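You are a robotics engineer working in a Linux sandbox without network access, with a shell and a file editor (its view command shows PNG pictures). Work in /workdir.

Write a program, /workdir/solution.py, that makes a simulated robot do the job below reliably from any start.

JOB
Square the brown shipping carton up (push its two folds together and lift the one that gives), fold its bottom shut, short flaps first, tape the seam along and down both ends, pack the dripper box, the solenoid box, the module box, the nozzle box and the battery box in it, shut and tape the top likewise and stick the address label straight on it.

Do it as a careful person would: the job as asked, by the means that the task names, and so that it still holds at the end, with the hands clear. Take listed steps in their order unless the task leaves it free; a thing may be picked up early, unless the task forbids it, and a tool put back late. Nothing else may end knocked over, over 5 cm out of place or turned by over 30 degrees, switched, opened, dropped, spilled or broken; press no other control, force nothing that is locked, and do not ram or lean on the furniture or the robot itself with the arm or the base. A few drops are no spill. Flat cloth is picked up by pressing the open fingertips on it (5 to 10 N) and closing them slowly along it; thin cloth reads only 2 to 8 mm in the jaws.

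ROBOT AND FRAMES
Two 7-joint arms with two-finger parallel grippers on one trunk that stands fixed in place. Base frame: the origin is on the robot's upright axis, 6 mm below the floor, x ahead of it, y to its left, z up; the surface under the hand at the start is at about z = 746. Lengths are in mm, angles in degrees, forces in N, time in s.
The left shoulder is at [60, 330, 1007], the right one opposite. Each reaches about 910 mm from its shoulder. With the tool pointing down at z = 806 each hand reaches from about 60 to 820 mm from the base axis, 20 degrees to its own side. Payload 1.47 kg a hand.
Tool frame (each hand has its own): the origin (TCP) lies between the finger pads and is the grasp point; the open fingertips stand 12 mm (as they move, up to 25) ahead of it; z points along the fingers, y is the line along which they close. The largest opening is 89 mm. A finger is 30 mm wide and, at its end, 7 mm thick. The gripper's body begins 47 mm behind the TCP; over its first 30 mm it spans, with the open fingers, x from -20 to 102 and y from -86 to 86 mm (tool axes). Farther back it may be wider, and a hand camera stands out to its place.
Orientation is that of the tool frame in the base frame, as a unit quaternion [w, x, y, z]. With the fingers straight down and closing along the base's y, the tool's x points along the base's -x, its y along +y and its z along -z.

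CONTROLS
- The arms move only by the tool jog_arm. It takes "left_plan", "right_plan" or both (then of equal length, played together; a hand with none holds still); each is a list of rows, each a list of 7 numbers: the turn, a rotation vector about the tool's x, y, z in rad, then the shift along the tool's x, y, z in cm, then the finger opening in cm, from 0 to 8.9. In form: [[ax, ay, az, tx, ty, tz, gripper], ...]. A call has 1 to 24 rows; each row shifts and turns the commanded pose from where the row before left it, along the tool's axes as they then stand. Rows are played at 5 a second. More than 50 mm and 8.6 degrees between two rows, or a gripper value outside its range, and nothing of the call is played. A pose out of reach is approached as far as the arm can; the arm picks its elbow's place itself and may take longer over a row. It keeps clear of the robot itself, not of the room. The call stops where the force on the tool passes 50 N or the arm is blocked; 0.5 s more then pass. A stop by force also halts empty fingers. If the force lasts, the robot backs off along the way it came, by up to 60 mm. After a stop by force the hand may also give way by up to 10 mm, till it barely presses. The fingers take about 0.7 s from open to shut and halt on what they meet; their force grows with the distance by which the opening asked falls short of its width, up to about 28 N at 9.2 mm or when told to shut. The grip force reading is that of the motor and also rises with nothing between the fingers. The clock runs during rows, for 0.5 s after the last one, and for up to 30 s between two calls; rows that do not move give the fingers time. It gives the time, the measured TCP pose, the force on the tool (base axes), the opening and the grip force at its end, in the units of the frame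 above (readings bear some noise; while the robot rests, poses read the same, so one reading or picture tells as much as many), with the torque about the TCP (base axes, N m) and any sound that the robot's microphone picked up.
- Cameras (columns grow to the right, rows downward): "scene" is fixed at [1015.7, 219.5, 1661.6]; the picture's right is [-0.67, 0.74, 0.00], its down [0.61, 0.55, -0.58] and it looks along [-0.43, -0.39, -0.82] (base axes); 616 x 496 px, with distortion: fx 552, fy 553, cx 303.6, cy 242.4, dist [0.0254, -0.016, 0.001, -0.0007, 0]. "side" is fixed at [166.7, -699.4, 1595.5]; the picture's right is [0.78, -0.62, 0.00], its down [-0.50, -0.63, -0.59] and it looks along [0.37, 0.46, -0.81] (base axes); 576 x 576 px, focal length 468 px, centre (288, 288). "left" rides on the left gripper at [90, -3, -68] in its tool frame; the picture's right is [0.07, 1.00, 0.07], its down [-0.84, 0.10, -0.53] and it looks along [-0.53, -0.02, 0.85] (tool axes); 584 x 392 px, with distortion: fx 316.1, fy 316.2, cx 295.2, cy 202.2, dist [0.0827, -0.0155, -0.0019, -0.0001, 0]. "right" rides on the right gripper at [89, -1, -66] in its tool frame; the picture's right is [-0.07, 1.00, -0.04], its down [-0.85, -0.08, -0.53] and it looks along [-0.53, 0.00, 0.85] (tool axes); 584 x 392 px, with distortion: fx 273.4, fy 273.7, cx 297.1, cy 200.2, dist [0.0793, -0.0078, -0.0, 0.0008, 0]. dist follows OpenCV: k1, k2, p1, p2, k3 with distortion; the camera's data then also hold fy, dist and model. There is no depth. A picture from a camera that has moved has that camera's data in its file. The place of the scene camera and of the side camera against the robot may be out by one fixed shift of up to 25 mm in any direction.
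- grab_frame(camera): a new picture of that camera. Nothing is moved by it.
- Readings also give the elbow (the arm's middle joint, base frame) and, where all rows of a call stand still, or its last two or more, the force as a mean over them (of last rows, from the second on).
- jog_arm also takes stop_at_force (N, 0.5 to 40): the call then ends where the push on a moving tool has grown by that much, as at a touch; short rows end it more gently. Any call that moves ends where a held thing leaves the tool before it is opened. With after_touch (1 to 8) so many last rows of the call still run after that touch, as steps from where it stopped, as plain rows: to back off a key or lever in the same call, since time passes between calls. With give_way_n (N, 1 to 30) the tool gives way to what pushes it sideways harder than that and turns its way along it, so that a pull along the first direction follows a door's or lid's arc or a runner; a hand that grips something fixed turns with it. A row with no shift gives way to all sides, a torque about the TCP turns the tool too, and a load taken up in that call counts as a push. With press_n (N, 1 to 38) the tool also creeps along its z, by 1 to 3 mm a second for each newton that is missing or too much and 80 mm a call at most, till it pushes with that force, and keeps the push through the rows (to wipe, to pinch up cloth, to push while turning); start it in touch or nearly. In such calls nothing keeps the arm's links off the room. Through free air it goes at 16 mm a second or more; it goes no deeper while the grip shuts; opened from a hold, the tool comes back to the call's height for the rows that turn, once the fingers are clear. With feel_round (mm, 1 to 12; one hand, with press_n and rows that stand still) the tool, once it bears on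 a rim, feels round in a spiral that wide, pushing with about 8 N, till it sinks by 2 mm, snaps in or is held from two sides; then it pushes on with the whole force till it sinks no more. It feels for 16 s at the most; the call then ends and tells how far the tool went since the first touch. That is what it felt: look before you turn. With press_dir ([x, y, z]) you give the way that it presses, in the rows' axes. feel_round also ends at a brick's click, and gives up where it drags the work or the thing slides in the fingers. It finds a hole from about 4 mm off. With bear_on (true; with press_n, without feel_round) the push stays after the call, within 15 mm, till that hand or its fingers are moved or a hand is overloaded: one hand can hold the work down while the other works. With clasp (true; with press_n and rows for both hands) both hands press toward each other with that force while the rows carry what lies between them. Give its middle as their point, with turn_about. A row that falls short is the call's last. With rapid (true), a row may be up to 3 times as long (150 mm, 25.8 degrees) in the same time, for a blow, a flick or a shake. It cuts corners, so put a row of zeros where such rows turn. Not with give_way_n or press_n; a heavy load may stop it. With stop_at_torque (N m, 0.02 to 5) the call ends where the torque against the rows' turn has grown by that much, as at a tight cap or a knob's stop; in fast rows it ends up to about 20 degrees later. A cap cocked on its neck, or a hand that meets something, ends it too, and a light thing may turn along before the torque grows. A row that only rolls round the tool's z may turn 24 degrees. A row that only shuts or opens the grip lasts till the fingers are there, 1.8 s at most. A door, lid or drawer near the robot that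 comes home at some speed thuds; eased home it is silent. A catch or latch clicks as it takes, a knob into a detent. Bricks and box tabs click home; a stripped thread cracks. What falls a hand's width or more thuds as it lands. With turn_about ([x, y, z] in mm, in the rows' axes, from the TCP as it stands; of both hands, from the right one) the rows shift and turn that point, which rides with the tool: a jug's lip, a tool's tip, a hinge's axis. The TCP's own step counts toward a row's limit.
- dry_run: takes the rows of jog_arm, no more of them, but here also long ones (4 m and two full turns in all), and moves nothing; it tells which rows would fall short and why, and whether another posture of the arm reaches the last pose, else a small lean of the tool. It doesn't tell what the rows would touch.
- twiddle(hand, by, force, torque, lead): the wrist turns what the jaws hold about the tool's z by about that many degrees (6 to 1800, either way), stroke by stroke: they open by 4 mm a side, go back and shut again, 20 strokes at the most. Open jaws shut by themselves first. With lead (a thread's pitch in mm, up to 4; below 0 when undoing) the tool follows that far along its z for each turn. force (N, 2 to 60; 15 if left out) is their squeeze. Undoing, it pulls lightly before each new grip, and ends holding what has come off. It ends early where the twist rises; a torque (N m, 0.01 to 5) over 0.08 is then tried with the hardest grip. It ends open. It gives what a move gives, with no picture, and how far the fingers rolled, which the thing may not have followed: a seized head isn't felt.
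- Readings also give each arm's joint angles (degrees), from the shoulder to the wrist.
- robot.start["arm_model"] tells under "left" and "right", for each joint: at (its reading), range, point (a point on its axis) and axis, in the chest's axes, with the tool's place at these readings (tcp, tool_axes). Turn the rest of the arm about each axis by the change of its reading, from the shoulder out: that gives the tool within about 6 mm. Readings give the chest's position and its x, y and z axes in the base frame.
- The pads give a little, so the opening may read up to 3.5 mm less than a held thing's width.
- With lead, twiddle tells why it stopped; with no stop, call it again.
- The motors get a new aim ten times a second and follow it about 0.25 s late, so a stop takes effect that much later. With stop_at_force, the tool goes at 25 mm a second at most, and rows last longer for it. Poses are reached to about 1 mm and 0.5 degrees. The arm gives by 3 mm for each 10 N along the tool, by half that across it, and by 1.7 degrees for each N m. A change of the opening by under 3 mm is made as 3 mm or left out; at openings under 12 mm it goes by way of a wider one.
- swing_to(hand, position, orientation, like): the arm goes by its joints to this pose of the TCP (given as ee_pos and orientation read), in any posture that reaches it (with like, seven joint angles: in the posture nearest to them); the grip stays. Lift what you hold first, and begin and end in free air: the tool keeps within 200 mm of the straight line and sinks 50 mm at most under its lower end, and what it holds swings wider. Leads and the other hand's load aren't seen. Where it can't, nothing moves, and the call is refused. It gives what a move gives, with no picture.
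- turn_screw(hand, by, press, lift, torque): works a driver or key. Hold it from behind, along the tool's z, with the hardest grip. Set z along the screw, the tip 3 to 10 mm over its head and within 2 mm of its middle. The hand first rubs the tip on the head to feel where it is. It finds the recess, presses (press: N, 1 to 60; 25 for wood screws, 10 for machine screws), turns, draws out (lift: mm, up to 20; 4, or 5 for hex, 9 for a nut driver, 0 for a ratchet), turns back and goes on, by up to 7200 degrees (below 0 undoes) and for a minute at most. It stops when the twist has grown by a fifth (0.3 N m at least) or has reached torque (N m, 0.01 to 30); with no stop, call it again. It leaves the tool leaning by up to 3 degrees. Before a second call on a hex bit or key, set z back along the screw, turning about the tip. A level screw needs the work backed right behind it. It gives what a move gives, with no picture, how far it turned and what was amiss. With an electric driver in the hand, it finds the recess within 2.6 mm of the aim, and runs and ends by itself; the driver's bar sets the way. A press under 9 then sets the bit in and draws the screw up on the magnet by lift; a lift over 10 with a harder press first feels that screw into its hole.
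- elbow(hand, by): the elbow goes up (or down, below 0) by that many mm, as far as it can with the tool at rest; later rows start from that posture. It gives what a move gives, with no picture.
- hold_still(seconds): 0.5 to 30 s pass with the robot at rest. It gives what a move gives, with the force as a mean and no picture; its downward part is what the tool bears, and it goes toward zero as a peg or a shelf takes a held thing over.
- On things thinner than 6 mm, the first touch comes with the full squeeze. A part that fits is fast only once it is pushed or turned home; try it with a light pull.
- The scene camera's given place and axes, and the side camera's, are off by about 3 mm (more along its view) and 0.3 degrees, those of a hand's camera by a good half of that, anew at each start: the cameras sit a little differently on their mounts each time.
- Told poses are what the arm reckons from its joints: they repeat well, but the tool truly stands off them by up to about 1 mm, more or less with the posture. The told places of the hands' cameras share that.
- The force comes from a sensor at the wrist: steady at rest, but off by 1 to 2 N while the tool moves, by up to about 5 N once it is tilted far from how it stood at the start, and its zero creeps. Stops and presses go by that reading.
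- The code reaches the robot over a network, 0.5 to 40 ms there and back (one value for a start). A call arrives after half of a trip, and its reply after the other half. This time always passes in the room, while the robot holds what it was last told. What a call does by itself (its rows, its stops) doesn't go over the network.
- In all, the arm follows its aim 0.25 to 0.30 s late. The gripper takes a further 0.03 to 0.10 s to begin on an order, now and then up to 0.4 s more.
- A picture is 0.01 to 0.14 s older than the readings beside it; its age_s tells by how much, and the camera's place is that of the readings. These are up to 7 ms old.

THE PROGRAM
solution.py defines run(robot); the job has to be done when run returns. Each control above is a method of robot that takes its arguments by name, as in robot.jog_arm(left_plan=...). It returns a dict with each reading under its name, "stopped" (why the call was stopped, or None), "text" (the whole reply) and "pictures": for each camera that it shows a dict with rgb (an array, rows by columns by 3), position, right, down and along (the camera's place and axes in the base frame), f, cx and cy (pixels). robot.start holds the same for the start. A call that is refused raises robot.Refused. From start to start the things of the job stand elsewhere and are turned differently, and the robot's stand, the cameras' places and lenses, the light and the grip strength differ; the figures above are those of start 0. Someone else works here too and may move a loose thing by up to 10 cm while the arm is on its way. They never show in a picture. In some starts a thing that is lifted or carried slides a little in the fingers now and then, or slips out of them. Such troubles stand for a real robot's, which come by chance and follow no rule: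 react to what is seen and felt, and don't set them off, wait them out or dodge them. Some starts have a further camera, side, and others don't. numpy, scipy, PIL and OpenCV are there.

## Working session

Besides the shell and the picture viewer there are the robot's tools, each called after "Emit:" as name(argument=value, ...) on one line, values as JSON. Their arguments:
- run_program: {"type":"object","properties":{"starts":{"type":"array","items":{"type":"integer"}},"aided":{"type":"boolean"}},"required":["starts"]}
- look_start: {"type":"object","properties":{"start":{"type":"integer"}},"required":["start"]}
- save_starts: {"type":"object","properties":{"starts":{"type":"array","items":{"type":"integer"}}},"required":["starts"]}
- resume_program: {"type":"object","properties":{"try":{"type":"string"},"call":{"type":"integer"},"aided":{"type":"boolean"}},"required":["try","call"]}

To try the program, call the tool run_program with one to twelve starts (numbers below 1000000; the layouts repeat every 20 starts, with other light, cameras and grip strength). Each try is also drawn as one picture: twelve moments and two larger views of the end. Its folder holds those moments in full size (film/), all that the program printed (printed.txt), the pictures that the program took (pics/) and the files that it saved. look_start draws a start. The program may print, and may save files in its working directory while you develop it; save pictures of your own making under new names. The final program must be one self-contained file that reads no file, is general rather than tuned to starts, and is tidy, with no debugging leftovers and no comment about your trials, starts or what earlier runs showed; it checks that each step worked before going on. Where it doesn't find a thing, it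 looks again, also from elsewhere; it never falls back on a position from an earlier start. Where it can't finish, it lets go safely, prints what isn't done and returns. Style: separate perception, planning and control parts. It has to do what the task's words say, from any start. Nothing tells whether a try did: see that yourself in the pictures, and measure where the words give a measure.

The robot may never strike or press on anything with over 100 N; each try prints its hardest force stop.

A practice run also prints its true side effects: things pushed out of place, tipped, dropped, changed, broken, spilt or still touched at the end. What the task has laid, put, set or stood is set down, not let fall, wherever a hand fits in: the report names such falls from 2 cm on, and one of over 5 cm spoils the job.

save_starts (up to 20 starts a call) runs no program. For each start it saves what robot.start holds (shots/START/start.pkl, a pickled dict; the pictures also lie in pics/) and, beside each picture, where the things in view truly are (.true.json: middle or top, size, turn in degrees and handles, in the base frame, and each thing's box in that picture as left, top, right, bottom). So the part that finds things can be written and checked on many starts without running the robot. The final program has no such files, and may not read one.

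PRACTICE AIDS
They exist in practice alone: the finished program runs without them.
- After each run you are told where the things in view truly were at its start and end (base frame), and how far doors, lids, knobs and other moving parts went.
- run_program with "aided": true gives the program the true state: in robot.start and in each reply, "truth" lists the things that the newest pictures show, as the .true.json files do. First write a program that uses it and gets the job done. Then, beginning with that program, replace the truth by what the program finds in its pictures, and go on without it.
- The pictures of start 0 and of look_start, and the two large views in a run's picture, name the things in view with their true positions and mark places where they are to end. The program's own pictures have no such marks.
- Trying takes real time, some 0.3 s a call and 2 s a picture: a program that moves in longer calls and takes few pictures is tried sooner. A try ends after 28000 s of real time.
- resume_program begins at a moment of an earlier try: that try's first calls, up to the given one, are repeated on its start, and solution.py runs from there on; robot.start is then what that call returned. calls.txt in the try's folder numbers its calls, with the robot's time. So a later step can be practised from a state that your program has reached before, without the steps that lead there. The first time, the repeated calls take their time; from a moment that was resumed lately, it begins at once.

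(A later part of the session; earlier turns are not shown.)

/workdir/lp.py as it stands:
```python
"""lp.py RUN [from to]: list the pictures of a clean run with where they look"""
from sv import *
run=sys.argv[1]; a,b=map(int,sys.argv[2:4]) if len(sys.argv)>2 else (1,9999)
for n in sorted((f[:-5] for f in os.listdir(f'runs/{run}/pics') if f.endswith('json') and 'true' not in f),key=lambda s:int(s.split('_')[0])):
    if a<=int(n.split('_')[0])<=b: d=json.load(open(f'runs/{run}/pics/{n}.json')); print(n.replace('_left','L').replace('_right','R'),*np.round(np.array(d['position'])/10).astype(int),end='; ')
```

Emit:
run_program(starts=[506,507,508,509,510,511])

```text
start 506: the program ran to its end; ended at 976 s after 601 calls; force stops 0; side effects: none; picture: runs/106_start506/film.png
truly, at the start (base frame, mm): brown shipping carton middle [529.0, -159.0, 743.0], turned -104.0 degrees; dripper box middle [491.0, 277.0, 761.0], turned 178.0 degrees; brown shipping carton inside top [490.0, -150.0, 835.0], turned -104.0 degrees; solenoid box middle [490.0, 43.0, 763.0], turned -84.0 degrees; module box middle [422.0, 151.0, 758.0], turned -18.0 degrees; nozzle box middle [810.0, 47.0, 756.0], turned 137.0 degrees; battery box middle [389.0, -8.0, 752.0], turned 170.0 degrees; address label middle [589.0, 67.0, 817.0], turned -92.0 degrees; brown shipping carton back bottom flap middle [397.0, -312.0, 754.0], turned to 0.0 degrees (shut 90.0, open 0.0); brown shipping carton left bottom flap middle [448.0, -119.0, 750.0], turned to 0.0 degrees (shut 90.0, open 0.0); brown shipping carton front bottom flap middle [440.0, -137.0, 743.0], turned to 0.0 degrees (shut 90.0, open 0.0); label feeder middle [615.0, 66.0, 779.0], turned -92.0 degrees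; brown shipping carton right bottom flap middle [396.0, -333.0, 746.0], turned to -0.0 degrees (shut 90.0, open 0.0); brown shipping carton back wall middle [486.0, -334.0, 754.0], turned to 178.0 degrees (shut 90.0, open 0.0); brown shipping carton left wall middle [533.0, -139.0, 750.0], turned to 2.0 degrees (shut 90.0, open 0.0); brown shipping carton right wall middle [481.0, -354.0, 746.0], turned to 2.0 degrees (shut 90.0, open 0.0)
truly, at the end (base frame, mm): brown shipping carton middle [577.0, -230.0, 789.0], turned -78.0 degrees; brown shipping carton inside top [488.0, -249.0, 749.0], turned -78.0 degrees; solenoid box middle [438.0, -193.0, 771.0], turned 103.0 degrees; nozzle box middle [485.0, -288.0, 764.0], turned 101.0 degrees; address label middle [447.0, -255.0, 837.0], turned -168.0 degrees; brown shipping carton left top flap middle [471.0, -182.0, 831.0], turned to 89.9 degrees (shut 90.0, open 0.0); brown shipping carton back top flap middle [441.0, -253.0, 835.0], turned to 90.2 degrees (shut 90.0, open 0.0); brown shipping carton front top flap middle [533.0, -239.0, 835.0], turned to 90.2 degrees (shut 90.0, open 0.0); brown shipping carton right top flap middle [503.0, -310.0, 831.0], turned to 89.9 degrees (shut 90.0, open 0.0); brown shipping carton left wall middle [463.0, -137.0, 789.0], turned to 91.9 degrees (shut 90.0, open 0.0); brown shipping carton back wall middle [397.0, -263.0, 789.0], turned to 88.1 degrees (shut 90.0, open 0.0); brown shipping carton left bottom flap middle [471.0, -182.0, 747.0], turned to 89.7 degrees (shut 90.0, open 0.0); brown shipping carton back bottom flap middle [441.0, -253.0, 743.0], turned to 90.0 degrees (shut 90.0, open 0.0); brown shipping carton right wall middle [511.0, -355.0, 789.0],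 turned to 91.9 degrees (shut 90.0, open 0.0); brown shipping carton front bottom flap middle [533.0, -239.0, 743.0], turned to 90.0 degrees (shut 90.0, open 0.0); brown shipping carton right bottom flap middle [503.0, -310.0, 747.0], turned to 89.7 degrees (shut 90.0, open 0.0)
truly, parts that move: brown shipping carton back bottom flap turns from 90 (shut) to 0 (open) degrees: 0 at the start, -1.8 to 90.3 on the way, 90 at the end; brown shipping carton left bottom flap turns from 90 (shut) to 0 (open) degrees: 0 at the start, 0 to 116.6 on the way, 89.7 at the end; brown shipping carton front bottom flap turns from 90 (shut) to 0 (open) degrees: 0 at the start, -0.4 to 90.3 on the way, 90 at the end; brown shipping carton right bottom flap turns from 90 (shut) to 0 (open) degrees: -0 at the start, -0 to 115.8 on the way, 89.7 at the end; brown shipping carton back wall turns from 90 (shut) to 0 (open) degrees: 178 at the start, 45.1 to 178 on the way, 88.1 at the end; brown shipping carton left wall turns from 90 (shut) to 0 (open) degrees: 2 at the start, 2 to 134.9 on the way, 91.9 at the end; brown shipping carton right wall turns from 90 (shut) to 0 (open) degrees: 2 at the start, 2 to 134.9 on the way, 91.9 at the end; brown shipping carton right top flap turns from 90 (shut) to 0 (open) degrees: -0 at the start, -0.1 to 98.4 on the way, 89.9 at the end
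trying again: the module box is not seen between the fingers
the carton is packed, taped and labelled

start 507: the program ran to its end; ended at 968 s after 599 calls; force stops 0; side effects: none; picture: runs/106_start507/film.png
truly, at the start (base frame, mm): brown shipping carton middle [466.0, -143.0, 745.0], turned -72.0 degrees; dripper box middle [451.0, 141.0, 764.0], turned 158.0 degrees; brown shipping carton inside top [428.0, -155.0, 837.0], turned -72.0 degrees; solenoid box middle [470.0, 227.0, 766.0], turned -23.0 degrees; module box middle [502.0, 29.0, 761.0], turned 80.0 degrees; nozzle box middle [688.0, -47.0, 759.0], turned -139.0 degrees; battery box middle [618.0, 331.0, 755.0], turned -124.0 degrees; address label middle [601.0, 105.0, 818.0], turned -109.0 degrees; brown shipping carton left bottom flap middle [376.0, -150.0, 752.0], turned to 0.0 degrees (shut 90.0, open 0.0); brown shipping carton front bottom flap middle [379.0, -171.0, 745.0], turned to 0.0 degrees (shut 90.0, open 0.0); brown shipping carton left wall middle [460.0, -124.0, 752.0], turned to 2.0 degrees (shut 90.0, open 0.0); brown shipping carton back bottom flap middle [433.0, -342.0, 755.0], turned to 0.0 degrees (shut 90.0, open 0.0); brown shipping carton back wall middle [520.0, -315.0, 755.0], turned to 178.0 degrees (shut 90.0, open 0.0); brown shipping carton right bottom flap middle [443.0, -360.0, 748.0], turned to -0.0 degrees (shut 90.0, open 0.0); brown shipping carton left top flap middle [543.0, -98.0, 752.0], turned to 0.0 degrees (shut 90.0, open 0.0); brown shipping carton right wall middle [526.0, -334.0, 748.0], turned to 2.0 degrees (shut 90.0, open 0.0)
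truly, at the end (base frame, mm): brown shipping carton middle [574.0, -152.0, 791.0], turned -81.0 degrees; dripper box middle [517.0, -103.0, 771.0], turned -84.0 degrees; brown shipping carton inside top [483.0, -166.0, 751.0], turned -81.0 degrees; solenoid box middle [422.0, -118.0, 773.0], turned 100.0 degrees; module box middle [541.0, -207.0, 768.0], turned 99.0 degrees; nozzle box middle [472.0, -232.0, 766.0], turned 99.0 degrees; battery box middle [542.0, -212.0, 796.0], turned -81.0 degrees; address label middle [440.0, -172.0, 838.0], turned -171.0 degrees; brown shipping carton left top flap middle [474.0, -102.0, 833.0], turned to 89.9 degrees (shut 90.0, open 0.0); brown shipping carton back top flap middle [438.0, -177.0, 836.0], turned to 90.2 degrees (shut 90.0, open 0.0); brown shipping carton front top flap middle [529.0, -159.0, 836.0], turned to 90.2 degrees (shut 90.0, open 0.0); brown shipping carton right top flap middle [493.0, -233.0, 833.0], turned to 89.9 degrees (shut 90.0, open 0.0); brown shipping carton left wall middle [466.0, -58.0, 791.0], turned to 88.8 degrees (shut 90.0, open 0.0); brown shipping carton back wall middle [393.0, -184.0, 791.0], turned to 91.2 degrees (shut 90.0, open 0.0); brown shipping carton left bottom flap middle [474.0, -102.0, 749.0], turned to 89.7 degrees (shut 90.0, open 0.0); brown shipping carton back bottom flap middle [438.0, -177.0, 745.0], turned to 90.0 degrees (shut 90.0, open 0.0)
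truly, parts that move: brown shipping carton left bottom flap turns from 90 (shut) to 0 (open) degrees: 0 at the start, 0 to 115.6 on the way, 89.7 at the end; brown shipping carton front bottom flap turns from 90 (shut) to 0 (open) degrees: 0 at the start, 0 to 90.3 on the way, 90 at the end; brown shipping carton left wall turns from 90 (shut) to 0 (open) degrees: 2 at the start, 2 to 135 on the way, 88.8 at the end; brown shipping carton back bottom flap turns from 90 (shut) to 0 (open) degrees: 0 at the start, -1.1 to 90.3 on the way, 90 at the end; brown shipping carton back wall turns from 90 (shut) to 0 (open) degrees: 178 at the start, 45 to 178 on the way, 91.2 at the end; brown shipping carton right bottom flap turns from 90 (shut) to 0 (open) degrees: -0 at the start, -0.2 to 116.7 on the way, 89.7 at the end; brown shipping carton left top flap turns from 90 (shut) to 0 (open) degrees: 0 at the start, 0 to 98.1 on the way, 89.9 at the end; brown shipping carton right wall turns from 90 (shut) to 0 (open) degrees: 2 at the start, 2 to 135 on the way, 88.8 at the end
trying again: the gun has slipped out of the fingers
the carton is packed, taped and labelled

start 508: the program ran to its end; ended at 648 s after 372 calls; force stops 0; side effects: none; picture: runs/106_start508/film.png
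truly, at the start (base frame, mm): brown shipping carton middle [402.0, -223.0, 744.0], turned -90.0 degrees; dripper box middle [397.0, -36.0, 762.0], turned -75.0 degrees; brown shipping carton inside top [362.0, -223.0, 836.0], turned -90.0 degrees; solenoid box middle [263.0, 177.0, 764.0], turned -81.0 degrees; module box middle [379.0, 106.0, 759.0], turned 105.0 degrees; nozzle box middle [462.0, 29.0, 757.0], turned 81.0 degrees; battery box middle [359.0, 256.0, 753.0], turned -169.0 degrees; address label middle [620.0, 95.0, 818.0], turned -100.0 degrees; label feeder middle [646.0, 91.0, 780.0], turned -100.0 degrees; brown shipping carton back wall middle [401.0, -403.0, 754.0], turned to 178.0 degrees (shut 90.0, open 0.0); brown shipping carton left wall middle [402.0, -203.0, 751.0], turned to 2.0 degrees (shut 90.0, open 0.0); brown shipping carton left top flap middle [489.0, -203.0, 751.0], turned to 0.0 degrees (shut 90.0, open 0.0); brown shipping carton back top flap middle [492.0, -403.0, 754.0], turned to 0.0 degrees (shut 90.0, open 0.0); brown shipping carton front top flap middle [493.0, -223.0, 744.0], turned to 0.0 degrees (shut 90.0, open 0.0); brown shipping carton left bottom flap middle [314.0, -202.0, 751.0], turned to 0.0 degrees (shut 90.0, open 0.0); brown shipping carton back bottom flap middle [310.0, -402.0, 754.0], turned to 0.0 degrees (shut 90.0, open 0.0)
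truly, at the end (base frame, mm): brown shipping carton middle [543.0, -228.0, 790.0], turned -81.0 degrees; dripper box middle [503.0, -179.0, 770.0], turned 96.0 degrees; brown shipping carton inside top [453.0, -242.0, 750.0], turned -81.0 degrees; solenoid box middle [422.0, -184.0, 772.0], turned 99.0 degrees; module box middle [520.0, -294.0, 767.0], turned 100.0 degrees; nozzle box middle [443.0, -267.0, 765.0], turned 99.0 degrees; battery box middle [360.0, 256.0, 753.0], turned -169.0 degrees; address label middle [620.0, 95.0, 818.0], turned -100.0 degrees; brown shipping carton right top flap middle [470.0, -352.0, 877.0], turned to 0.0 degrees (shut 90.0, open 0.0); brown shipping carton back top flap middle [363.0, -256.0, 881.0], turned to 1.1 degrees (shut 90.0, open 0.0); brown shipping carton right wall middle [470.0, -352.0, 790.0], turned to 90.1 degrees (shut 90.0, open 0.0); label feeder middle [646.0, 91.0, 780.0], turned -100.0 degrees; brown shipping carton front top flap middle [544.0, -227.0, 881.0], turned to -1.1 degrees (shut 90.0, open 0.0); brown shipping carton back wall middle [362.0, -256.0, 790.0], turned to 89.9 degrees (shut 90.0, open 0.0); red tape gun middle [473.0, -616.0, 771.0], turned 22.0 degrees; brown shipping carton right bottom flap middle [463.0, -307.0, 748.0], turned to 89.9 degrees (shut 90.0, open 0.0)
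truly, parts that move: brown shipping carton back wall turns from 90 (shut) to 0 (open) degrees: 178 at the start, 45 to 178 on the way, 89.9 at the end; brown shipping carton left wall turns from 90 (shut) to 0 (open) degrees: 2 at the start, 2 to 135 on the way, 90.1 at the end; brown shipping carton left top flap turns from 90 (shut) to 0 (open) degrees: 0 at the start, 0 to 0.3 on the way, 0.3 at the end; brown shipping carton back top flap turns from 90 (shut) to 0 (open) degrees: 0 at the start, 0 to 3 on the way, 1.1 at the end; brown shipping carton front top flap turns from 90 (shut) to 0 (open) degrees: 0 at the start, -1.1 to 1.2 on the way, -1.1 at the end; brown shipping carton left bottom flap turns from 90 (shut) to 0 (open) degrees: 0 at the start, 0 to 115.7 on the way, 89.9 at the end; brown shipping carton back bottom flap turns from 90 (shut) to 0 (open) degrees: 0 at the start, -1.2 to 90.3 on the way, 90.1 at the end; brown shipping carton right top flap turns from 90 (shut) to 0 (open) degrees: -0 at the start, -0 to -0 on the way, 0 at the end
trying again: the battery does not come to stand where it should
trying again: there is no room for the battery box in the carton
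trying again: there is no room for the battery box in the carton
trying again: there is no room for the battery box in the carton
gave up: the battery does not come to stand where it should
not done: pack the battery box; fold the top shut; tape the top; stick the label on

start 509: the program ran to its end; ended at 915 s after 559 calls; force stops 0; side effects: none; picture: runs/106_start509/film.png
truly, at the start (base frame, mm): brown shipping carton middle [452.0, -217.0, 739.0], turned -102.0 degrees; dripper box middle [412.0, 201.0, 759.0], turned 101.0 degrees; brown shipping carton inside top [413.0, -209.0, 831.0], turned -102.0 degrees; solenoid box middle [573.0, 178.0, 761.0], turned -36.0 degrees; module box middle [389.0, 84.0, 755.0], turned -73.0 degrees; nozzle box middle [364.0, -49.0, 753.0], turned -88.0 degrees; battery box middle [557.0, 83.0, 749.0], turned 38.0 degrees; address label middle [654.0, 23.0, 813.0], turned -94.0 degrees; brown shipping carton back top flap middle [504.0, -412.0, 750.0], turned to 0.0 degrees (shut 90.0, open 0.0); brown shipping carton back wall middle [414.0, -393.0, 750.0], turned to 178.0 degrees (shut 90.0, open 0.0); brown shipping carton left top flap middle [541.0, -216.0, 746.0], turned to 0.0 degrees (shut 90.0, open 0.0); brown shipping carton front top flap middle [541.0, -236.0, 739.0], turned to 0.0 degrees (shut 90.0, open 0.0); brown shipping carton left wall middle [456.0, -197.0, 746.0], turned to 2.0 degrees (shut 90.0, open 0.0); label feeder middle [680.0, 21.0, 775.0], turned -94.0 degrees; brown shipping carton back bottom flap middle [325.0, -374.0, 750.0], turned to 0.0 degrees (shut 90.0, open 0.0); brown shipping carton left bottom flap middle [370.0, -179.0, 746.0], turned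 to 0.0 degrees (shut 90.0, open 0.0)
truly, at the end (base frame, mm): brown shipping carton middle [528.0, -243.0, 785.0], turned -79.0 degrees; dripper box middle [481.0, -192.0, 766.0], turned -85.0 degrees; brown shipping carton inside top [438.0, -260.0, 745.0], turned -79.0 degrees; solenoid box middle [498.0, -281.0, 768.0], turned 104.0 degrees; module box middle [399.0, -198.0, 763.0], turned 103.0 degrees; nozzle box middle [391.0, -283.0, 760.0], turned -82.0 degrees; battery box middle [395.0, -271.0, 786.0], turned -76.0 degrees; address label middle [395.0, -266.0, 833.0], turned -170.0 degrees; brown shipping carton back top flap middle [392.0, -266.0, 831.0], turned to 90.2 degrees (shut 90.0, open 0.0); brown shipping carton left top flap middle [424.0, -194.0, 827.0], turned to 89.9 degrees (shut 90.0, open 0.0); brown shipping carton front top flap middle [483.0, -251.0, 831.0], turned to 90.2 degrees (shut 90.0, open 0.0); brown shipping carton right top flap middle [451.0, -323.0, 827.0], turned to 89.9 degrees (shut 90.0, open 0.0); brown shipping carton back wall middle [347.0, -274.0, 785.0], turned to 89.1 degrees (shut 90.0, open 0.0); brown shipping carton left wall middle [416.0, -149.0, 785.0], turned to 90.9 degrees (shut 90.0, open 0.0); brown shipping carton back bottom flap middle [392.0, -266.0, 739.0], turned to 90.0 degrees (shut 90.0, open 0.0); brown shipping carton left bottom flap middle [424.0, -194.0, 743.0], turned to 89.7 degrees (shut 90.0, open 0.0)
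truly, parts that move: brown shipping carton back top flap turns from 90 (shut) to 0 (open) degrees: 0 at the start, 0 to 90.3 on the way, 90.2 at the end; brown shipping carton back wall turns from 90 (shut) to 0 (open) degrees: 178 at the start, 45 to 178 on the way, 89.1 at the end; brown shipping carton left top flap turns from 90 (shut) to 0 (open) degrees: 0 at the start, -0.1 to 96.2 on the way, 89.9 at the end; brown shipping carton front top flap turns from 90 (shut) to 0 (open) degrees: 0 at the start, -1.9 to 90.3 on the way, 90.2 at the end; brown shipping carton left wall turns from 90 (shut) to 0 (open) degrees: 2 at the start, 2 to 135 on the way, 90.9 at the end; brown shipping carton back bottom flap turns from 90 (shut) to 0 (open) degrees: 0 at the start, -0.8 to 90.3 on the way, 90 at the end; brown shipping carton left bottom flap turns from 90 (shut) to 0 (open) degrees: 0 at the start, 0 to 113.8 on the way, 89.7 at the end; brown shipping carton front bottom flap turns from 90 (shut) to 0 (open) degrees: 0 at the start, 0 to 90.3 on the way, 90 at the end
trying again: the fingers have come down on something at the dripper box
the carton is packed, taped and labelled

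start 510: the program ran to its end; ended at 956 s after 570 calls; force stops 0; side effects: none; picture: runs/106_start510/film.png
truly, at the start (base frame, mm): brown shipping carton middle [565.0, -74.0, 747.0], turned -46.0 degrees; dripper box middle [530.0, 202.0, 764.0], turned -148.0 degrees; brown shipping carton inside top [537.0, -102.0, 838.0], turned -46.0 degrees; solenoid box middle [431.0, 136.0, 765.0], turned -68.0 degrees; module box middle [447.0, 363.0, 761.0], turned -95.0 degrees; nozzle box middle [449.0, 236.0, 759.0], turned -56.0 degrees; battery box middle [602.0, 315.0, 755.0], turned 112.0 degrees; address label middle [686.0, 202.0, 820.0], turned -100.0 degrees; brown shipping carton left bottom flap middle [488.0, -121.0, 754.0], turned to 0.0 degrees (shut 90.0, open 0.0); brown shipping carton front bottom flap middle [499.0, -138.0, 747.0], turned to 0.0 degrees (shut 90.0, open 0.0); brown shipping carton left wall middle [551.0, -60.0, 754.0], turned to 2.0 degrees (shut 90.0, open 0.0); brown shipping carton left top flap middle [614.0, 1.0, 754.0], turned to 0.0 degrees (shut 90.0, open 0.0); brown shipping carton front top flap middle [631.0, -11.0, 747.0], turned to 0.0 degrees (shut 90.0, open 0.0); brown shipping carton back bottom flap middle [624.0, -267.0, 757.0], turned to 0.0 degrees (shut 90.0, open 0.0); brown shipping carton back wall middle [690.0, -204.0, 757.0], turned to 178.0 degrees (shut 90.0, open 0.0); brown shipping carton right bottom flap middle [641.0, -279.0, 750.0], turned to -0.0 degrees (shut 90.0, open 0.0)
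truly, at the end (base frame, mm): brown shipping carton middle [619.0, -115.0, 792.0], turned -85.0 degrees; dripper box middle [568.0, -61.0, 771.0], turned 94.0 degrees; brown shipping carton inside top [528.0, -123.0, 753.0], turned -85.0 degrees; solenoid box middle [592.0, -181.0, 773.0], turned -85.0 degrees; module box middle [488.0, -60.0, 768.0], turned 96.0 degrees; nozzle box middle [537.0, -144.0, 766.0], turned -85.0 degrees; battery box middle [488.0, -69.0, 794.0], turned -85.0 degrees; address label middle [486.0, -127.0, 840.0], turned -176.0 degrees; brown shipping carton back top flap middle [482.0, -126.0, 838.0], turned to 90.2 degrees (shut 90.0, open 0.0); brown shipping carton left top flap middle [522.0, -57.0, 834.0], turned to 89.9 degrees (shut 90.0, open 0.0); brown shipping carton front top flap middle [574.0, -119.0, 838.0], turned to 90.2 degrees (shut 90.0, open 0.0); brown shipping carton right top flap middle [534.0, -188.0, 834.0], turned to 89.9 degrees (shut 90.0, open 0.0); brown shipping carton left wall middle [518.0, -11.0, 792.0], turned to 90.4 degrees (shut 90.0, open 0.0); brown shipping carton back wall middle [436.0, -130.0, 792.0], turned to 89.7 degrees (shut 90.0, open 0.0); brown shipping carton left bottom flap middle [522.0, -57.0, 750.0], turned to 89.7 degrees (shut 90.0, open 0.0); brown shipping carton back bottom flap middle [482.0, -126.0, 747.0], turned to 90.0 degrees (shut 90.0, open 0.0)
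truly, parts that move: brown shipping carton left bottom flap turns from 90 (shut) to 0 (open) degrees: 0 at the start, 0 to 114 on the way, 89.7 at the end; brown shipping carton front bottom flap turns from 90 (shut) to 0 (open) degrees: 0 at the start, 0 to 90.3 on the way, 90 at the end; brown shipping carton left wall turns from 90 (shut) to 0 (open) degrees: 2 at the start, 2 to 135 on the way, 90.4 at the end; brown shipping carton left top flap turns from 90 (shut) to 0 (open) degrees: 0 at the start, 0 to 96.7 on the way, 89.9 at the end; brown shipping carton front top flap turns from 90 (shut) to 0 (open) degrees: 0 at the start, -1.4 to 90.3 on the way, 90.2 at the end; brown shipping carton back bottom flap turns from 90 (shut) to 0 (open) degrees: 0 at the start, -0.8 to 90.3 on the way, 90 at the end; brown shipping carton back wall turns from 90 (shut) to 0 (open) degrees: 178 at the start, 45 to 178 on the way, 89.7 at the end; brown shipping carton right bottom flap turns from 90 (shut) to 0 (open) degrees: -0 at the start, -0.1 to 115.9 on the way, 89.7 at the end
trying again: the nozzle has slipped out of the fingers
the carton is packed, taped and labelled

start 511: the program ran to its end; ended at 936 s after 545 calls; force stops 0; side effects: none; picture: runs/106_start511/film.png
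truly, at the start (base frame, mm): brown shipping carton middle [616.0, -210.0, 750.0], turned -126.0 degrees; dripper box middle [599.0, 125.0, 768.0], turned 163.0 degrees; brown shipping carton inside top [584.0, -187.0, 842.0], turned -126.0 degrees; solenoid box middle [686.0, 226.0, 770.0], turned -174.0 degrees; module box middle [575.0, 251.0, 765.0], turned -90.0 degrees; nozzle box middle [717.0, -44.0, 763.0], turned 113.0 degrees; battery box middle [548.0, 26.0, 759.0], turned -83.0 degrees; address label middle [762.0, 97.0, 824.0], turned -110.0 degrees; label feeder middle [787.0, 88.0, 786.0], turned -110.0 degrees; brown shipping carton back bottom flap middle [437.0, -303.0, 761.0], turned to 0.0 degrees (shut 90.0, open 0.0); brown shipping carton right bottom flap middle [428.0, -321.0, 753.0], turned to -0.0 degrees (shut 90.0, open 0.0); brown shipping carton front bottom flap middle [542.0, -157.0, 750.0], turned to 0.0 degrees (shut 90.0, open 0.0); brown shipping carton left bottom flap middle [557.0, -143.0, 757.0], turned to 0.0 degrees (shut 90.0, open 0.0); brown shipping carton back wall middle [511.0, -356.0, 761.0], turned to 178.0 degrees (shut 90.0, open 0.0); brown shipping carton right wall middle [499.0, -373.0, 753.0], turned to 2.0 degrees (shut 90.0, open 0.0); brown shipping carton left wall middle [628.0, -194.0, 757.0], turned to 2.0 degrees (shut 90.0, open 0.0)
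truly, at the end (base frame, mm): brown shipping carton middle [619.0, -141.0, 796.0], turned -85.0 degrees; dripper box middle [576.0, -87.0, 775.0], turned -86.0 degrees; brown shipping carton inside top [528.0, -148.0, 756.0], turned -85.0 degrees; solenoid box middle [586.0, -205.0, 777.0], turned -86.0 degrees; module box middle [509.0, -180.0, 772.0], turned 95.0 degrees; nozzle box middle [512.0, -173.0, 803.0], turned 95.0 degrees; battery box middle [579.0, -88.0, 806.0], turned 94.0 degrees; address label middle [485.0, -153.0, 844.0], turned -176.0 degrees; brown shipping carton left top flap middle [524.0, -84.0, 838.0], turned to 89.9 degrees (shut 90.0, open 0.0); brown shipping carton back top flap middle [482.0, -156.0, 842.0], turned to 90.2 degrees (shut 90.0, open 0.0); brown shipping carton front top flap middle [574.0, -144.0, 842.0], turned to 90.2 degrees (shut 90.0, open 0.0); brown shipping carton right top flap middle [532.0, -216.0, 838.0], turned to 89.9 degrees (shut 90.0, open 0.0); brown shipping carton left wall middle [519.0, -39.0, 796.0], turned to 88.7 degrees (shut 90.0, open 0.0); brown shipping carton back wall middle [437.0, -159.0, 796.0], turned to 91.3 degrees (shut 90.0, open 0.0); brown shipping carton left bottom flap middle [524.0, -84.0, 754.0], turned to 89.7 degrees (shut 90.0, open 0.0); brown shipping carton back bottom flap middle [482.0, -156.0, 750.0], turned to 90.0 degrees (shut 90.0, open 0.0)
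truly, parts that move: brown shipping carton back bottom flap turns from 90 (shut) to 0 (open) degrees: 0 at the start, -1.1 to 90.3 on the way, 90 at the end; brown shipping carton right bottom flap turns from 90 (shut) to 0 (open) degrees: -0 at the start, -0 to 115.4 on the way, 89.7 at the end; brown shipping carton front bottom flap turns from 90 (shut) to 0 (open) degrees: 0 at the start, 0 to 90.3 on the way, 90 at the end; brown shipping carton left bottom flap turns from 90 (shut) to 0 (open) degrees: 0 at the start, 0 to 115.7 on the way, 89.7 at the end; brown shipping carton back wall turns from 90 (shut) to 0 (open) degrees: 178 at the start, 45 to 178 on the way, 91.3 at the end; brown shipping carton right wall turns from 90 (shut) to 0 (open) degrees: 2 at the start, 2 to 135 on the way, 88.7 at the end; brown shipping carton left wall turns from 90 (shut) to 0 (open) degrees: 2 at the start, 2 to 135 on the way, 88.7 at the end; brown shipping carton right top flap turns from 90 (shut) to 0 (open) degrees: -0 at the start, -0 to 99 on the way, 89.9 at the end
trying again: the module box is not seen between the fingers
the carton is packed, taped and labelled
```

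```bash
cd /workdir; grep -n "come to stand\|no room for" parts/*.py; cat parts/60_job.py
```

```text
parts/60_job.py:44:            raise Failed(f"the {hands.loads[hand].name} does not come to stand where it should")
parts/60_job.py:275:        """Tip a standing gun over, draw a far one nearer, and lay any other down anew; if there is no room for that, slide it home."""

# ======================================================================================
# THE JOB
# ======================================================================================

class Job:
    """The steps of the job. Each looks first, acts, and checks what came of it."""

    def __init__(self, hands):
        self.hands, self.scene = hands, Scene(hands.planner)
        self.lookout = Lookout(hands, self.scene)
        self.unloaded, self.gun_home = {}, None
        self.upright = set()        # the hands whose flap has not been bent yet
        self.missed_at = []         # the places where a thing was not seen between the fingers

    def steps(self):
        return [("survey the bench", partial(self.insist, self.lookout.survey)), ("square the carton", self.square),
                ("stand the carton up", self.stand_up), ("fold the bottom shut", partial(self.fold, 120, 3)),
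                ("tape the bottom", self.tape), ("turn the carton over", self.turn_over),
                *[(f"pack the {name} box", partial(self.pack, name)) for name in BOX_SIZES],
                ("fold the top shut", partial(self.fold, 104, 9)), ("tape the top", self.tape),
                ("stick the label on", self.stick_label)]

    def clear_hands(self, hands=(LEFT, RIGHT)):
        for hand in hands:
            self.hands.withdraw(hand, self.scene.level + 270)

    def insist(self, action, mend=None, hands=(LEFT, RIGHT), tries=3):
        """Do something; if it fails, take the hands clear, mend what has to be mended, and begin it anew."""
        for _ in range(tries - 1):
            try:
                return action()
            except Failed as trouble:
                print(f"trying again: {trouble}")
                self.clear_hands(hands)
                if mend:
                    mend()
        return action()

    def set_down(self, hand, pose, touch=3, early=30):
        """Lower a held thing to a pose, or till it stands a little `early`, and let go of it."""
        hands = self.hands
        if not hands.move({hand: shifted(pose, -Z * 14)}, step=10, touch=touch) or hands.pose(hand).p[2] > pose.p[2] + early:
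            raise Failed(f"the {hands.loads[hand].name} does not come to stand where it should")
        hands.unload(hand)
        hands.grip(hand, pose.g)

    def put_on_bench(self, hand, pose, touch=3):
        self.hands.reach(hand, [from_above(pose)], NEAR_THINGS)
        self.set_down(hand, pose, touch, 90)
        self.hands.move({hand: from_above(pose)[0]})

    def put_back(self, hand):
        name, source, grasp = self.hands.loads[hand]
        home = self.gun_home if name == "gun" else source
        self.put_on_bench(hand, source.relative_to(grasp).carrier(home.centre, home.R, max(grasp.g + 10, 56)), 7)

    def let_go(self):
        """Put back whatever is still held, and take the hands clear."""
        self.clear_hands()
        for hand in list(self.hands.loads):
            with contextlib.suppress(Failed):
                self.put_back(hand)

    def press_along(self, paths, force, travel, step):
        """Bear down at the start of paths, given by hand, and keep that depth along them."""
        hands = self.hands
        for hand in paths:
            hands.bear(hand, -Z, force, self.unloaded[hand], travel)
        hands.move({hand: [shifted(pose, hands.aim[hand].p - path[0].p) for pose in path[1:]]
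                    for hand, path in paths.items()}, step=step)

    def tare(self, *hands):
        self.unloaded.update({hand: self.hands.force(hand) for hand in hands})

    def check_clasp(self, carton):
        if min((self.hands.force(hand) - self.unloaded[hand]) @ carton.R[:, 0] * OUTWARD[hand] for hand in OTHER) < 3.5:
            raise Failed("the hands have no hold of the carton")

    def check_there(self, name, thing, seen):
        """Fail if a thing is not seen between the fingers. If it is then found at the same place, it was only hidden by glare."""
        if not seen and all(norm(thing.centre - place) > 8 for place in self.missed_at):
            self.missed_at.append(thing.centre)
            raise Failed(f"the {name} is not seen between the fingers")

    # ---- erecting and turning the carton ----

    def put_aside(self, name):
        box = self.lookout.box(name)
        self.move_box(name, box, [(99, LEFT, (0, 0))], box.centre + Y * 330)

    def make_room_for(self, plan, wanted):
        """The choice that a plan makes. As long as its margin is scant, boxes are first moved out of the way."""
        rated = plan()
        for name in self.scene.boxes_in_the_way():
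            if rated[0] < 10:
                with contextlib.suppress(Failed):
                    self.insist(partial(self.put_aside, name), self.let_go)
                self.let_go()
                rated = plan()
        return chosen([rated], wanted)

    def drag(self, flat):
        (reach, slide, leave), goal = self.make_room_for(partial(self.scene.dragging, flat), "room to square the carton")
        self.hands.approach_both(whole([reach, slide, leave]), NEAR_THINGS)
        self.hands.play(reach)
        self.tare(LEFT, RIGHT)
        self.press_along(slide.paths, 8, 20, slide.step)
        self.hands.play(leave)
        self.scene.obstacles["carton"] = goal
        self.hands.park(LEFT)

    def open_up(self):
        hands, scene = self.hands, self.scene
        for drags_left in (3, 2, 1, 0):
            flat = self.lookout.flat_carton()
            margin, plan = scene.squaring(flat)
            if margin > 2 * drags_left:
                break
            if not drags_left:
                raise Failed("the carton does not come to lie where it can be squared")
            self.drag(flat)
        stages, tube = plan
        hands.approach_both(whole(stages), NEAR_THINGS)
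        if hands.play(*stages[:2]):
            raise Failed("a finger has met something beside the fold")
        self.tare(LEFT, RIGHT)
        hands.play(stages[2])
        self.check_clasp(flat)
        hands.play(*stages[3:-1])
        hands.wait(14)
        hands.play(stages[-1])
        scene.note_carton(tube)
        if abs(self.lookout.carton(LEFT, "tube")[1]) > 14:
            raise Failed("the carton does not stay square")

    def square(self):
        self.insist(self.open_up)

    def tip(self, goal, turn):
        hands, start = self.hands, self.scene.carton
        stages = chosen([self.scene.tipping(start, goal, turn)], "room to clasp the carton")
        reach, squeeze, carry, lower, land, release, leave = stages
        hands.approach_both(whole(stages), NEAR_THINGS)
        if hands.play(reach):
            raise Failed("a hand has met something beside the carton")
        self.tare(LEFT, RIGHT)
        hands.play(squeeze)
        self.check_clasp(start)
        hands.play(carry)
        self.check_clasp(goal)
        hands.play(lower, land)
        hands.move({hand: shifted(hands.aim[hand], goal.R[:, 0] * OUTWARD[hand] * 6) for hand in OTHER}, step=3)
        hands.play(release, leave)
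        self.scene.note_carton(goal)

    def tip_through(self, places, turn, look):
        """Tip the carton through some states, each given with its place. If it gets away, go on from where it has tumbled to."""
        states = list(places)
        ahead, goal = states[1:], places[states[-1]]

        def action():
            while ahead:
                self.tip(places[ahead[0]], turn)
                look(ahead.pop(0))

        def mend():
            ahead[:] = states[states.index(self.lookout.tumbled(places)) + 1:]

        self.insist(action, mend, tries=4)
        if max(map(norm, self.scene.carton.corners() - goal.corners())) > 50:
            with contextlib.suppress(Failed):
                self.tip(goal, 0)
            self.clear_hands()
            look(states[-1])

    def stand_up(self):
        place = self.make_room_for(self.scene.standing_place, "place to work on the carton")
        self.tip_through({"tube": self.scene.carton, "open": place}, 90, partial(self.lookout.carton, RIGHT))

    def turn_over(self):
        def look(state):
            if state == "open":
                self.hands.park(RIGHT)
            self.lookout.carton(LEFT, state)

        lying, upright, turn = self.make_room_for(self.scene.turning, "room to turn the carton over")
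        on_side = "mouth away" if turn < 0 else "mouth near"
        self.tip_through({"bottom up": self.scene.carton, on_side: lying, "open": upright}, turn, look)

    # ---- shutting and taping ----

    def lead_flaps(self, paths):
        """From above, lead flaps along paths, given by hand; bear down on the edges of those that stand upright."""
        hands, first = self.hands, 2
        self.tare(*paths)
        hands.move({hand: path[1] for hand, path in paths.items()}, step=8)
        if self.upright & paths.keys():
            self.press_along({hand: path[1:6] for hand, path in paths.items()}, 12, 7, 9)
            self.upright, first = self.upright - paths.keys(), 6
        hands.move({hand: path[first:] for hand, path in paths.items()}, step=9)

    def fold_short(self, crease_angle, crease_time):
        hands, flaps = self.hands, Flaps(self.scene.carton)
        paths = {hand: flaps.short(hand, crease_angle) for hand in OTHER}
        hands.approach_both(paths, NEAR_CARTON)
        self.lead_flaps(paths)
        hands.wait(crease_time)
        hands.move({hand: flaps.off_short(hand, crease_angle) for hand in OTHER})

    def fold_long(self):
        """Fold the long flaps over the short ones. The left hand is left holding them."""
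        hands, flaps, touched = self.hands, Flaps(self.scene.carton), (*NEAR_CARTON, LEFT, RIGHT)
        hands.approach(LEFT, [flaps.left_path()], touched, self.scene.taping(flaps.carton)[1])
        over, high, low, down = (flaps.across_short(above) for above in (135, 60, 15, -7))
        hands.approach(RIGHT, [[over, down, over] + flaps.near()], touched, hands.bulk(LEFT, flaps.far()))
        upright = LEFT in self.upright
        if upright:
            hands.move({RIGHT: shifted(down, Z * 65)})
            hands.move({RIGHT: down}, step=10)
        self.lead_flaps({LEFT: flaps.far()[:-3]})
        if upright:
            hands.move({RIGHT: [low, high, over]}, step=25)
        hands.move({LEFT: flaps.far()[-3:]}, step=9)
        hands.bear(LEFT, -Z, 12, self.unloaded[LEFT], 20)

        hands.move({RIGHT: flaps.near()[0]})
        self.lead_flaps({RIGHT: flaps.near()})
        hands.bear(RIGHT, -Z, 10, self.unloaded[RIGHT], 14)
        hands.move({LEFT: flaps.to_seam()}, step=15)
        hands.bear(LEFT, -Z, 13, self.unloaded[LEFT], 22)
        hands.shift(RIGHT, Z * 70 + flaps.u * 40)
        self.scene.note_carton(flaps.carton, shut=True)
        self.lookout.carton(RIGHT, "shut", "taped")

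    def find_rim(self):
        if self.upright:
            with contextlib.suppress(Failed):
                self.lookout.carton(RIGHT, "open")

    def fold(self, crease_angle, crease_time):
        for action in (partial(self.fold_short, crease_angle, crease_time), self.fold_long):
            self.upright = set(OTHER)
            self.insist(action, self.find_rim)

    def lead_gun(self, spots, away):
        """Lead the gun under a fingertip through some spots, or till it falls away from under it."""
        hands, paths = self.hands, list(fingertip_paths(spots, unit(away)))
        _, *path, clear = paths[hands.approach(RIGHT, paths, ("gun",))]
        self.tare(RIGHT)
        hands.move({RIGHT: shifted(path[0], Z * 5)}, step=10)
        hands.bear(RIGHT, -Z, 7, self.unloaded[RIGHT], 18)
        with contextlib.suppress(Failed):
            self.roll_along(path, force=7)
        hands.move({RIGHT: clear})

    def lay_gun_anew(self, gun):
        hands, hoists = self.hands, list(gun_hoists(gun))
        paths = [path + gun_landings(self.gun_home, side)[-1] for side, path in hoists] + [path for _, path in hoists]
        side, (_, grasp, *lift) = hoists[hands.approach(RIGHT, paths, ("gun", "bench")) % len(hoists)]
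        self.grip_gun(grasp)
        hands.grip(RIGHT, hands.width(RIGHT) - 3.2)
        hands.load(RIGHT, "gun", gun_balls(gun_hanging(side)))
        hands.move({RIGHT: lift}, step=14)
        landings = gun_landings(self.gun_home, side) + gun_landings(gun, -side * np.sign(gun.R[2, 2]))
        _, *descent, rest = landings[hands.approach(RIGHT, landings, ("bench",))]
        hands.move({RIGHT: descent}, step=7)
        hands.move({RIGHT: rest}, step=10, touch=11)
        hands.unload(RIGHT)
        self.scene.obstacles["gun"] = self.gun_home
        hands.grip(RIGHT, grasp.g)
        hands.shift(RIGHT, Z * 100, step=20)

    def right_gun(self, gun):
        """Tip a standing gun over, draw a far one nearer, and lay any other down anew; if there is no room for that, slide it home."""
        away = at_height(gun.centre - self.hands.planner.arms[RIGHT].shoulder, 0)
        if abs(gun.R[2, 2]) < 0.5:
            self.lead_gun(gun_tipping(gun, self.lookout.hub_side(gun)), away)
        elif norm(away) > 650:
            self.lead_gun(gun_sliding(gun, unit(away) * 585 - away), away)
        else:
            try:
                self.lay_gun_anew(gun)
            except NoWay:
                if RIGHT in self.hands.loads:
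                    raise
                self.lead_gun(gun_sliding(gun, at_height(self.gun_home.centre - gun.centre, 0)), away)

    def approach_gun(self):
        """Bring the hand over the gun; returns the gun and the grasp. If a fall has left it lying badly, that is mended first."""
        for _ in range(4):
            gun = self.lookout.gun()
            if gun.R[2, 2] < -0.5:
                grasps = gun_grasps(gun)
                with contextlib.suppress(NoWay):
                    return gun, grasps[self.hands.approach(RIGHT, [from_above(pose) for pose in grasps], ("gun", "bench"))]
            if not self.gun_home:
                break
            self.right_gun(gun)
        raise Failed("the tape gun does not lie so that it can be taken")

    def grip_gun(self, grasp, gun=None):
        """Go down to a grasp and close on the handle; if the gun is given, look first whether it is still there."""
        hands = self.hands
        if hands.move({RIGHT: grasp}, step=10, touch=8):
            raise Failed("the fingers have come down on the tape gun")
        if gun:
            self.check_there("tape gun", gun, norm(gun_offset(hands.look(RIGHT), gun)) < 14)
        if not 12 < hands.grip(RIGHT, 0) < 32:
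            hands.grip(RIGHT, grasp.g)
            raise Failed("the fingers have missed the tape gun")

    def take_gun(self):
        hands, (gun, grasp) = self.hands, self.approach_gun()
        self.grip_gun(grasp, gun)
        hands.load(RIGHT, "gun", gun_balls(gun_as_held()))
        self.gun_home = self.gun_home or gun
        hands.shift(RIGHT, Z * 12, step=3)
        hands.shift(RIGHT, Z * 100, step=25)

    def present_gun(self):
        """Bring the gun to the start of its run, and return that run for the gun as it sits in the fingers."""
        hands, carton, held = self.hands, self.scene.carton, gun_as_held()
        if RIGHT not in hands.loads:
            self.take_gun()
        hands.approach(RIGHT, [TapeRun(carton, held).path()], (*NEAR_CARTON, LEFT), hands.bulk(LEFT, [Flaps(carton).on_corner(0)]))
        _, gun, grasp = hands.loads[RIGHT]
        held, play = gun.relative_to(grasp), GUN_REST - math.degrees(math.acos(-grasp.R[2, 2]))
        along, _, droop = gun_offset(hands.look(RIGHT), held.carried_by(hands.pose(RIGHT)))
        if abs(along) > 14 or droop > play + 8:
            self.put_back(RIGHT)
            raise Failed("the tape gun has slid in the fingers")
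        return TapeRun(carton, drooped(held, along, 0, (droop + play) / 2))

    def return_gun(self):
        if RIGHT in self.hands.loads:
            self.put_back(RIGHT)
        gun = self.lookout.gun()
        if self.gun_home and (norm(gun.centre - self.gun_home.centre) > 30 or angle_between(gun.R, self.gun_home.R) > 18):
            self.take_gun()
            raise Failed("the tape gun is not back in its place")
        self.gun_home = None

    def tidy_gun(self):
        """Put the gun back. If it is out of the hand but cannot be brought to its place, the job can still go on."""
        try:
            self.insist(self.return_gun, tries=4)
        except Failed as trouble:
            if RIGHT in self.hands.loads:
                raise
            print(f"not done: put the tape gun back ({trouble})")
            self.clear_hands()

    def roll_along(self, path, push=-Z, force=8.5):
        """Lead the right hand along a path under a firm push, which is mended before each stretch."""
        hands = self.hands
        for before, pose in zip(path, path[1:]):
            hands.bear(RIGHT, push, force, self.unloaded[RIGHT], 12)
            hands.move({RIGHT: shifted(pose, hands.aim[RIGHT].p - before.p)}, step=7)

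    def lay_tape(self):
        hands, flaps = self.hands, Flaps(self.scene.carton)
        way = self.insist(self.present_gun, hands=[RIGHT], tries=4)
        hands.bear(LEFT, -Z, 20, self.unloaded[LEFT], 16)

        hands.move({RIGHT: way.lead_in()}, step=25)
        self.tare(RIGHT)
        hands.bear(RIGHT, way.ahead, 6.5, self.unloaded[RIGHT], 32)
        self.roll_along(way.climb(), way.ahead, 6.5)
        hands.move({RIGHT: way.onto_lid(way.place(hands.aim[RIGHT])[0])}, step=6)
        self.roll_along(way.first_half())

        hands.move({LEFT: flaps.to_corner()}, step=18)
        hands.bear(LEFT, -Z, 20, self.unloaded[LEFT], 26)
        self.roll_along(way.second_half())
        hands.move({RIGHT: way.round_edge(way.place(hands.aim[RIGHT])[1])}, step=7)
        self.tare(RIGHT)
        hands.bear(RIGHT, -way.ahead, 7, self.unloaded[RIGHT], 32)
        self.roll_along(way.descent(), -way.ahead, 7.5)
        hands.move({RIGHT: way.cut()}, step=20)
        hands.move({LEFT: flaps.on_corner(90)})

        self.tidy_gun()
        if not self.lookout.tape_holds():
            raise Failed("the tape does not lie along the seam and down both ends")

    def hold_shut_again(self):
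        """Prepare for a new strip of tape, unless the gun is gone."""
        self.tidy_gun()
        self.lookout.gun()
        self.insist(self.fold_long)

    def tape(self):
        self.insist(self.lay_tape, self.hold_shut_again, tries=4)

    # ---- packing ----

    def lift_box(self, name, hand, grasp):
        hands, box = self.hands, self.scene.obstacles[name]
        hands.reach(hand, [from_above(grasp)], NEAR_THINGS)
        hands.move({hand: shifted(grasp, Z * 50)})
        if hands.move({hand: grasp}, step=10, touch=6):
            raise Failed(f"the fingers have come down on something at the {name} box")
        self.check_there(f"{name} box", box, box_lies_at(hands.look(hand), name, box, self.scene.things(name)))
        held = box.relative_to(grasp)
        if not hands.grip_gently(hand, 2 * np.abs(held.R[1]) @ held.half):
            hands.grip(hand, grasp.g)
            raise Failed(f"the fingers have missed the {name} box")
        hands.load(hand, name, np.array([[*held.at(side * held.half[0] / 2, 0, 0), 34] for side in (-1, 1)]))
        hands.shift(hand, Z * 10, step=5)
        hands.shift(hand, Z * 100, step=30)

    def move_box(self, name, box, holds, near):
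        hand, grasp, pose = self.scene.relay(name, box, holds, near)
        self.lift_box(name, hand, grasp)
        self.put_on_bench(hand, pose)

    def take_box(self, name):
        """Lift a box with a grip that suits packing; one that lies awkwardly is first moved to a better place."""
        scene = self.scene
        box = self.lookout.box(name)
        holds = scene.packing_holds(box)
        if first_good(scene.packing_grips(name, box, holds), 10)[0] < 3:
            self.move_box(name, box, holds, scene.carton.at(-250, -40, 0))
            box = self.lookout.box(name)
        self.lift_box(name, *chosen(scene.packing_grips(name, box, holds), f"way to take the {name} box", 10))

    def bring_in(self, name):
        """Set a box into the carton, unless it has slipped into it."""
        hands, scene = self.hands, self.scene
        if hands.loads:
            scene.spare += 2.5
            with contextlib.suppress(Failed):
                self.lookout.packed(next(iter(hands.loads)), scene.packed)
        elif not scene.in_carton(scene.obstacles[name]):
            self.take_box(name)
        for hand, (_, box, grasp) in list(hands.loads.items()):
            overhead, pose = chosen([scene.setting(hand, box.relative_to(grasp))], f"room for the {name} box in the carton")
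            hands.reach(hand, [[overhead, pose]], NEAR_CARTON)
            self.set_down(hand, pose)
            hands.shift(hand, Z * 42, step=10)
            hands.move({hand: overhead})

    def pack(self, name):
        hands, scene = self.hands, self.scene
        scene.spare = 0
        self.insist(partial(self.bring_in, name), tries=5)
        del scene.obstacles[name]
        nearest = min(OTHER, key=lambda hand: norm(hands.pose(hand).p - scene.carton.centre))
        self.insist(partial(self.lookout.packed, nearest, [name]))

    # ---- labelling ----

    def take_label(self):
        hands, label = self.hands, self.lookout.label()
        back = -label.R[:, 0]
        paths = ranked(self.scene.label_paths(self.scene.carton))
        _, before, grasp = paths[hands.reach(LEFT, paths, NEAR_LABEL)]
        hands.move({LEFT: before})
        if hands.move({LEFT: grasp}, step=10, touch=6):
            hands.move({LEFT: before})
            raise Failed("the fingers have met the label feeder")
        hands.grip(LEFT, 0)
        hands.load(LEFT, "label", np.array([(x, 0, z, 32) for x in (-25, 25) for z in (45, 95)]))
        hands.shift(LEFT, (back + Z) * 30, step=4)
        hands.shift(LEFT, back * 20 + Z * 90, step=15)
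        if share([hands.look(LEFT)], "white", Block(label.at(10, 0, 0), label.R, vec(30, 40, 0)).points(8)) > 0.4:
            hands.unload(LEFT)
            raise Failed("the label has stayed on the feeder")

    def press_label(self, way, along, across=0):
        self.hands.move({RIGHT: [shifted(self.hands.aim[RIGHT], Z * 12), way.pressing(along, across, 12), way.pressing(along, across)]}, step=15)
        self.hands.bear(RIGHT, -Z, 9, self.unloaded[RIGHT], 12)

    def stick_label(self):
        hands, scene = self.hands, self.scene
        self.insist(self.take_label, hands=[LEFT])
        flip = np.sign(hands.loads[LEFT].grasp.R[2, 1])
        ways = [Labelling(scene.carton, side, flip) for side in (-1, 1)]
        way = ways[hands.reach(LEFT, [way.path() for way in ways], NEAR_CARTON)]
        hands.approach(RIGHT, [[way.pressing(120, 0, 70), way.pressing(38), way.pressing(-38)]],
                       (*NEAR_CARTON, LEFT), hands.bulk(LEFT, way.laying()))
        self.tare(RIGHT)
        hands.move({LEFT: way.laying()}, step=8)
        self.press_label(way, 38)
        self.press_label(way, 10)
        hands.unload(LEFT)
        hands.move({LEFT: way.leaving()}, step=8)
        for along, across in ((-38, 0), (-38, 30), (0, 30), (38, 30), (38, -30), (0, -30), (-38, -30)):
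            self.press_label(way, along, across)
        hands.shift(RIGHT, Z * 90)
        if not label_lies_at(self.lookout.picture(RIGHT, way.place.centre, 280), way.place):
            raise Failed("the label does not lie straight on the carton")
```

```bash
cd /workdir && python3 lp.py 106_start508 300 420; echo; tail -45 runs/106_start508/calls.txt | cut -c1-220; cat b; cat tr
```

```text
314R 39 -25 122; 316L 38 11 107; 318L 38 0 112; 328R 36 21 85; 343R 40 -26 123; 345L 46 3 107; 348L 46 -7 112; 354R 49 13 84; 367R 40 -26 123; 369L 36 26 107; 371L 36 16 111; 377L 45 27 83; 390L 42 -18 122; 395L 42 -19 122; 401L 42 -19 122; 406L 42 -19 121; 
328 585.8 s jog_arm
329 585.8 s grab_frame
330 591.4 s jog_arm
331 592.2 s jog_arm
332 593.1 s jog_arm
333 595.7 s jog_arm
334 595.7 s grab_frame
335 597.0 s jog_arm
336 598.1 s jog_arm
337 599.1 s jog_arm
338 600.5 s jog_arm
339 602.3 s jog_arm
340 606.1 s jog_arm
341 606.9 s jog_arm
342 610.9 s jog_arm
343 612.4 s jog_arm
344 613.2 s jog_arm
345 614.9 s jog_arm
346 615.7 s jog_arm
347 615.7 s grab_frame
348 617.4 s jog_arm
349 618.1 s jog_arm
350 619.0 s jog_arm
351 619.8 s jog_arm
352 619.8 s grab_frame
353 621.8 s jog_arm
354 622.5 s jog_arm
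355 623.3 s jog_arm
356 624.0 s jog_arm
357 624.0 s grab_frame
358 625.7 s jog_arm
359 626.5 s jog_arm
360 627.2 s jog_arm
361 628.0 s jog_arm
362 628.0 s grab_frame
363 630.9 s jog_arm
364 631.6 s jog_arm
365 634.9 s jog_arm
366 636.4 s jog_arm
367 637.1 s jog_arm
368 640.1 s jog_arm
369 640.9 s jog_arm
370 646.2 s jog_arm
371 647.3 s jog_arm
372 648.5 s jog_arm
#!/bin/bash
# [UNTIL=word] ./b "devfile ..." [try call]...   (several pairs: the one that matches robot.start is taken)
D=$1; shift; L=""; while [ $# -gt 1 ]; do L="$L('$1', $2), "; shift 2; done
( cat parts/*.py; echo "RESUMES = [$L]; RESUME = ('', 0); UNTIL = '$UNTIL'"; cat parts_dev/dev.py parts_dev/main.py; for f in $D; do cat parts_dev/$f.py; done ) > solution.py; python3 -m py_compile solution.py
#!/bin/bash
# tr 056_53 from to
awk -F'[# ]' -v a=$2 -v b=$3 '$2>=a && $2<=b' runs/${1/_/_start}/trace.txt | sed 's/jog_a //; s/the commanded pose is now the measured one//; s/  */ /g' | cut -c1-${W:-170}
```

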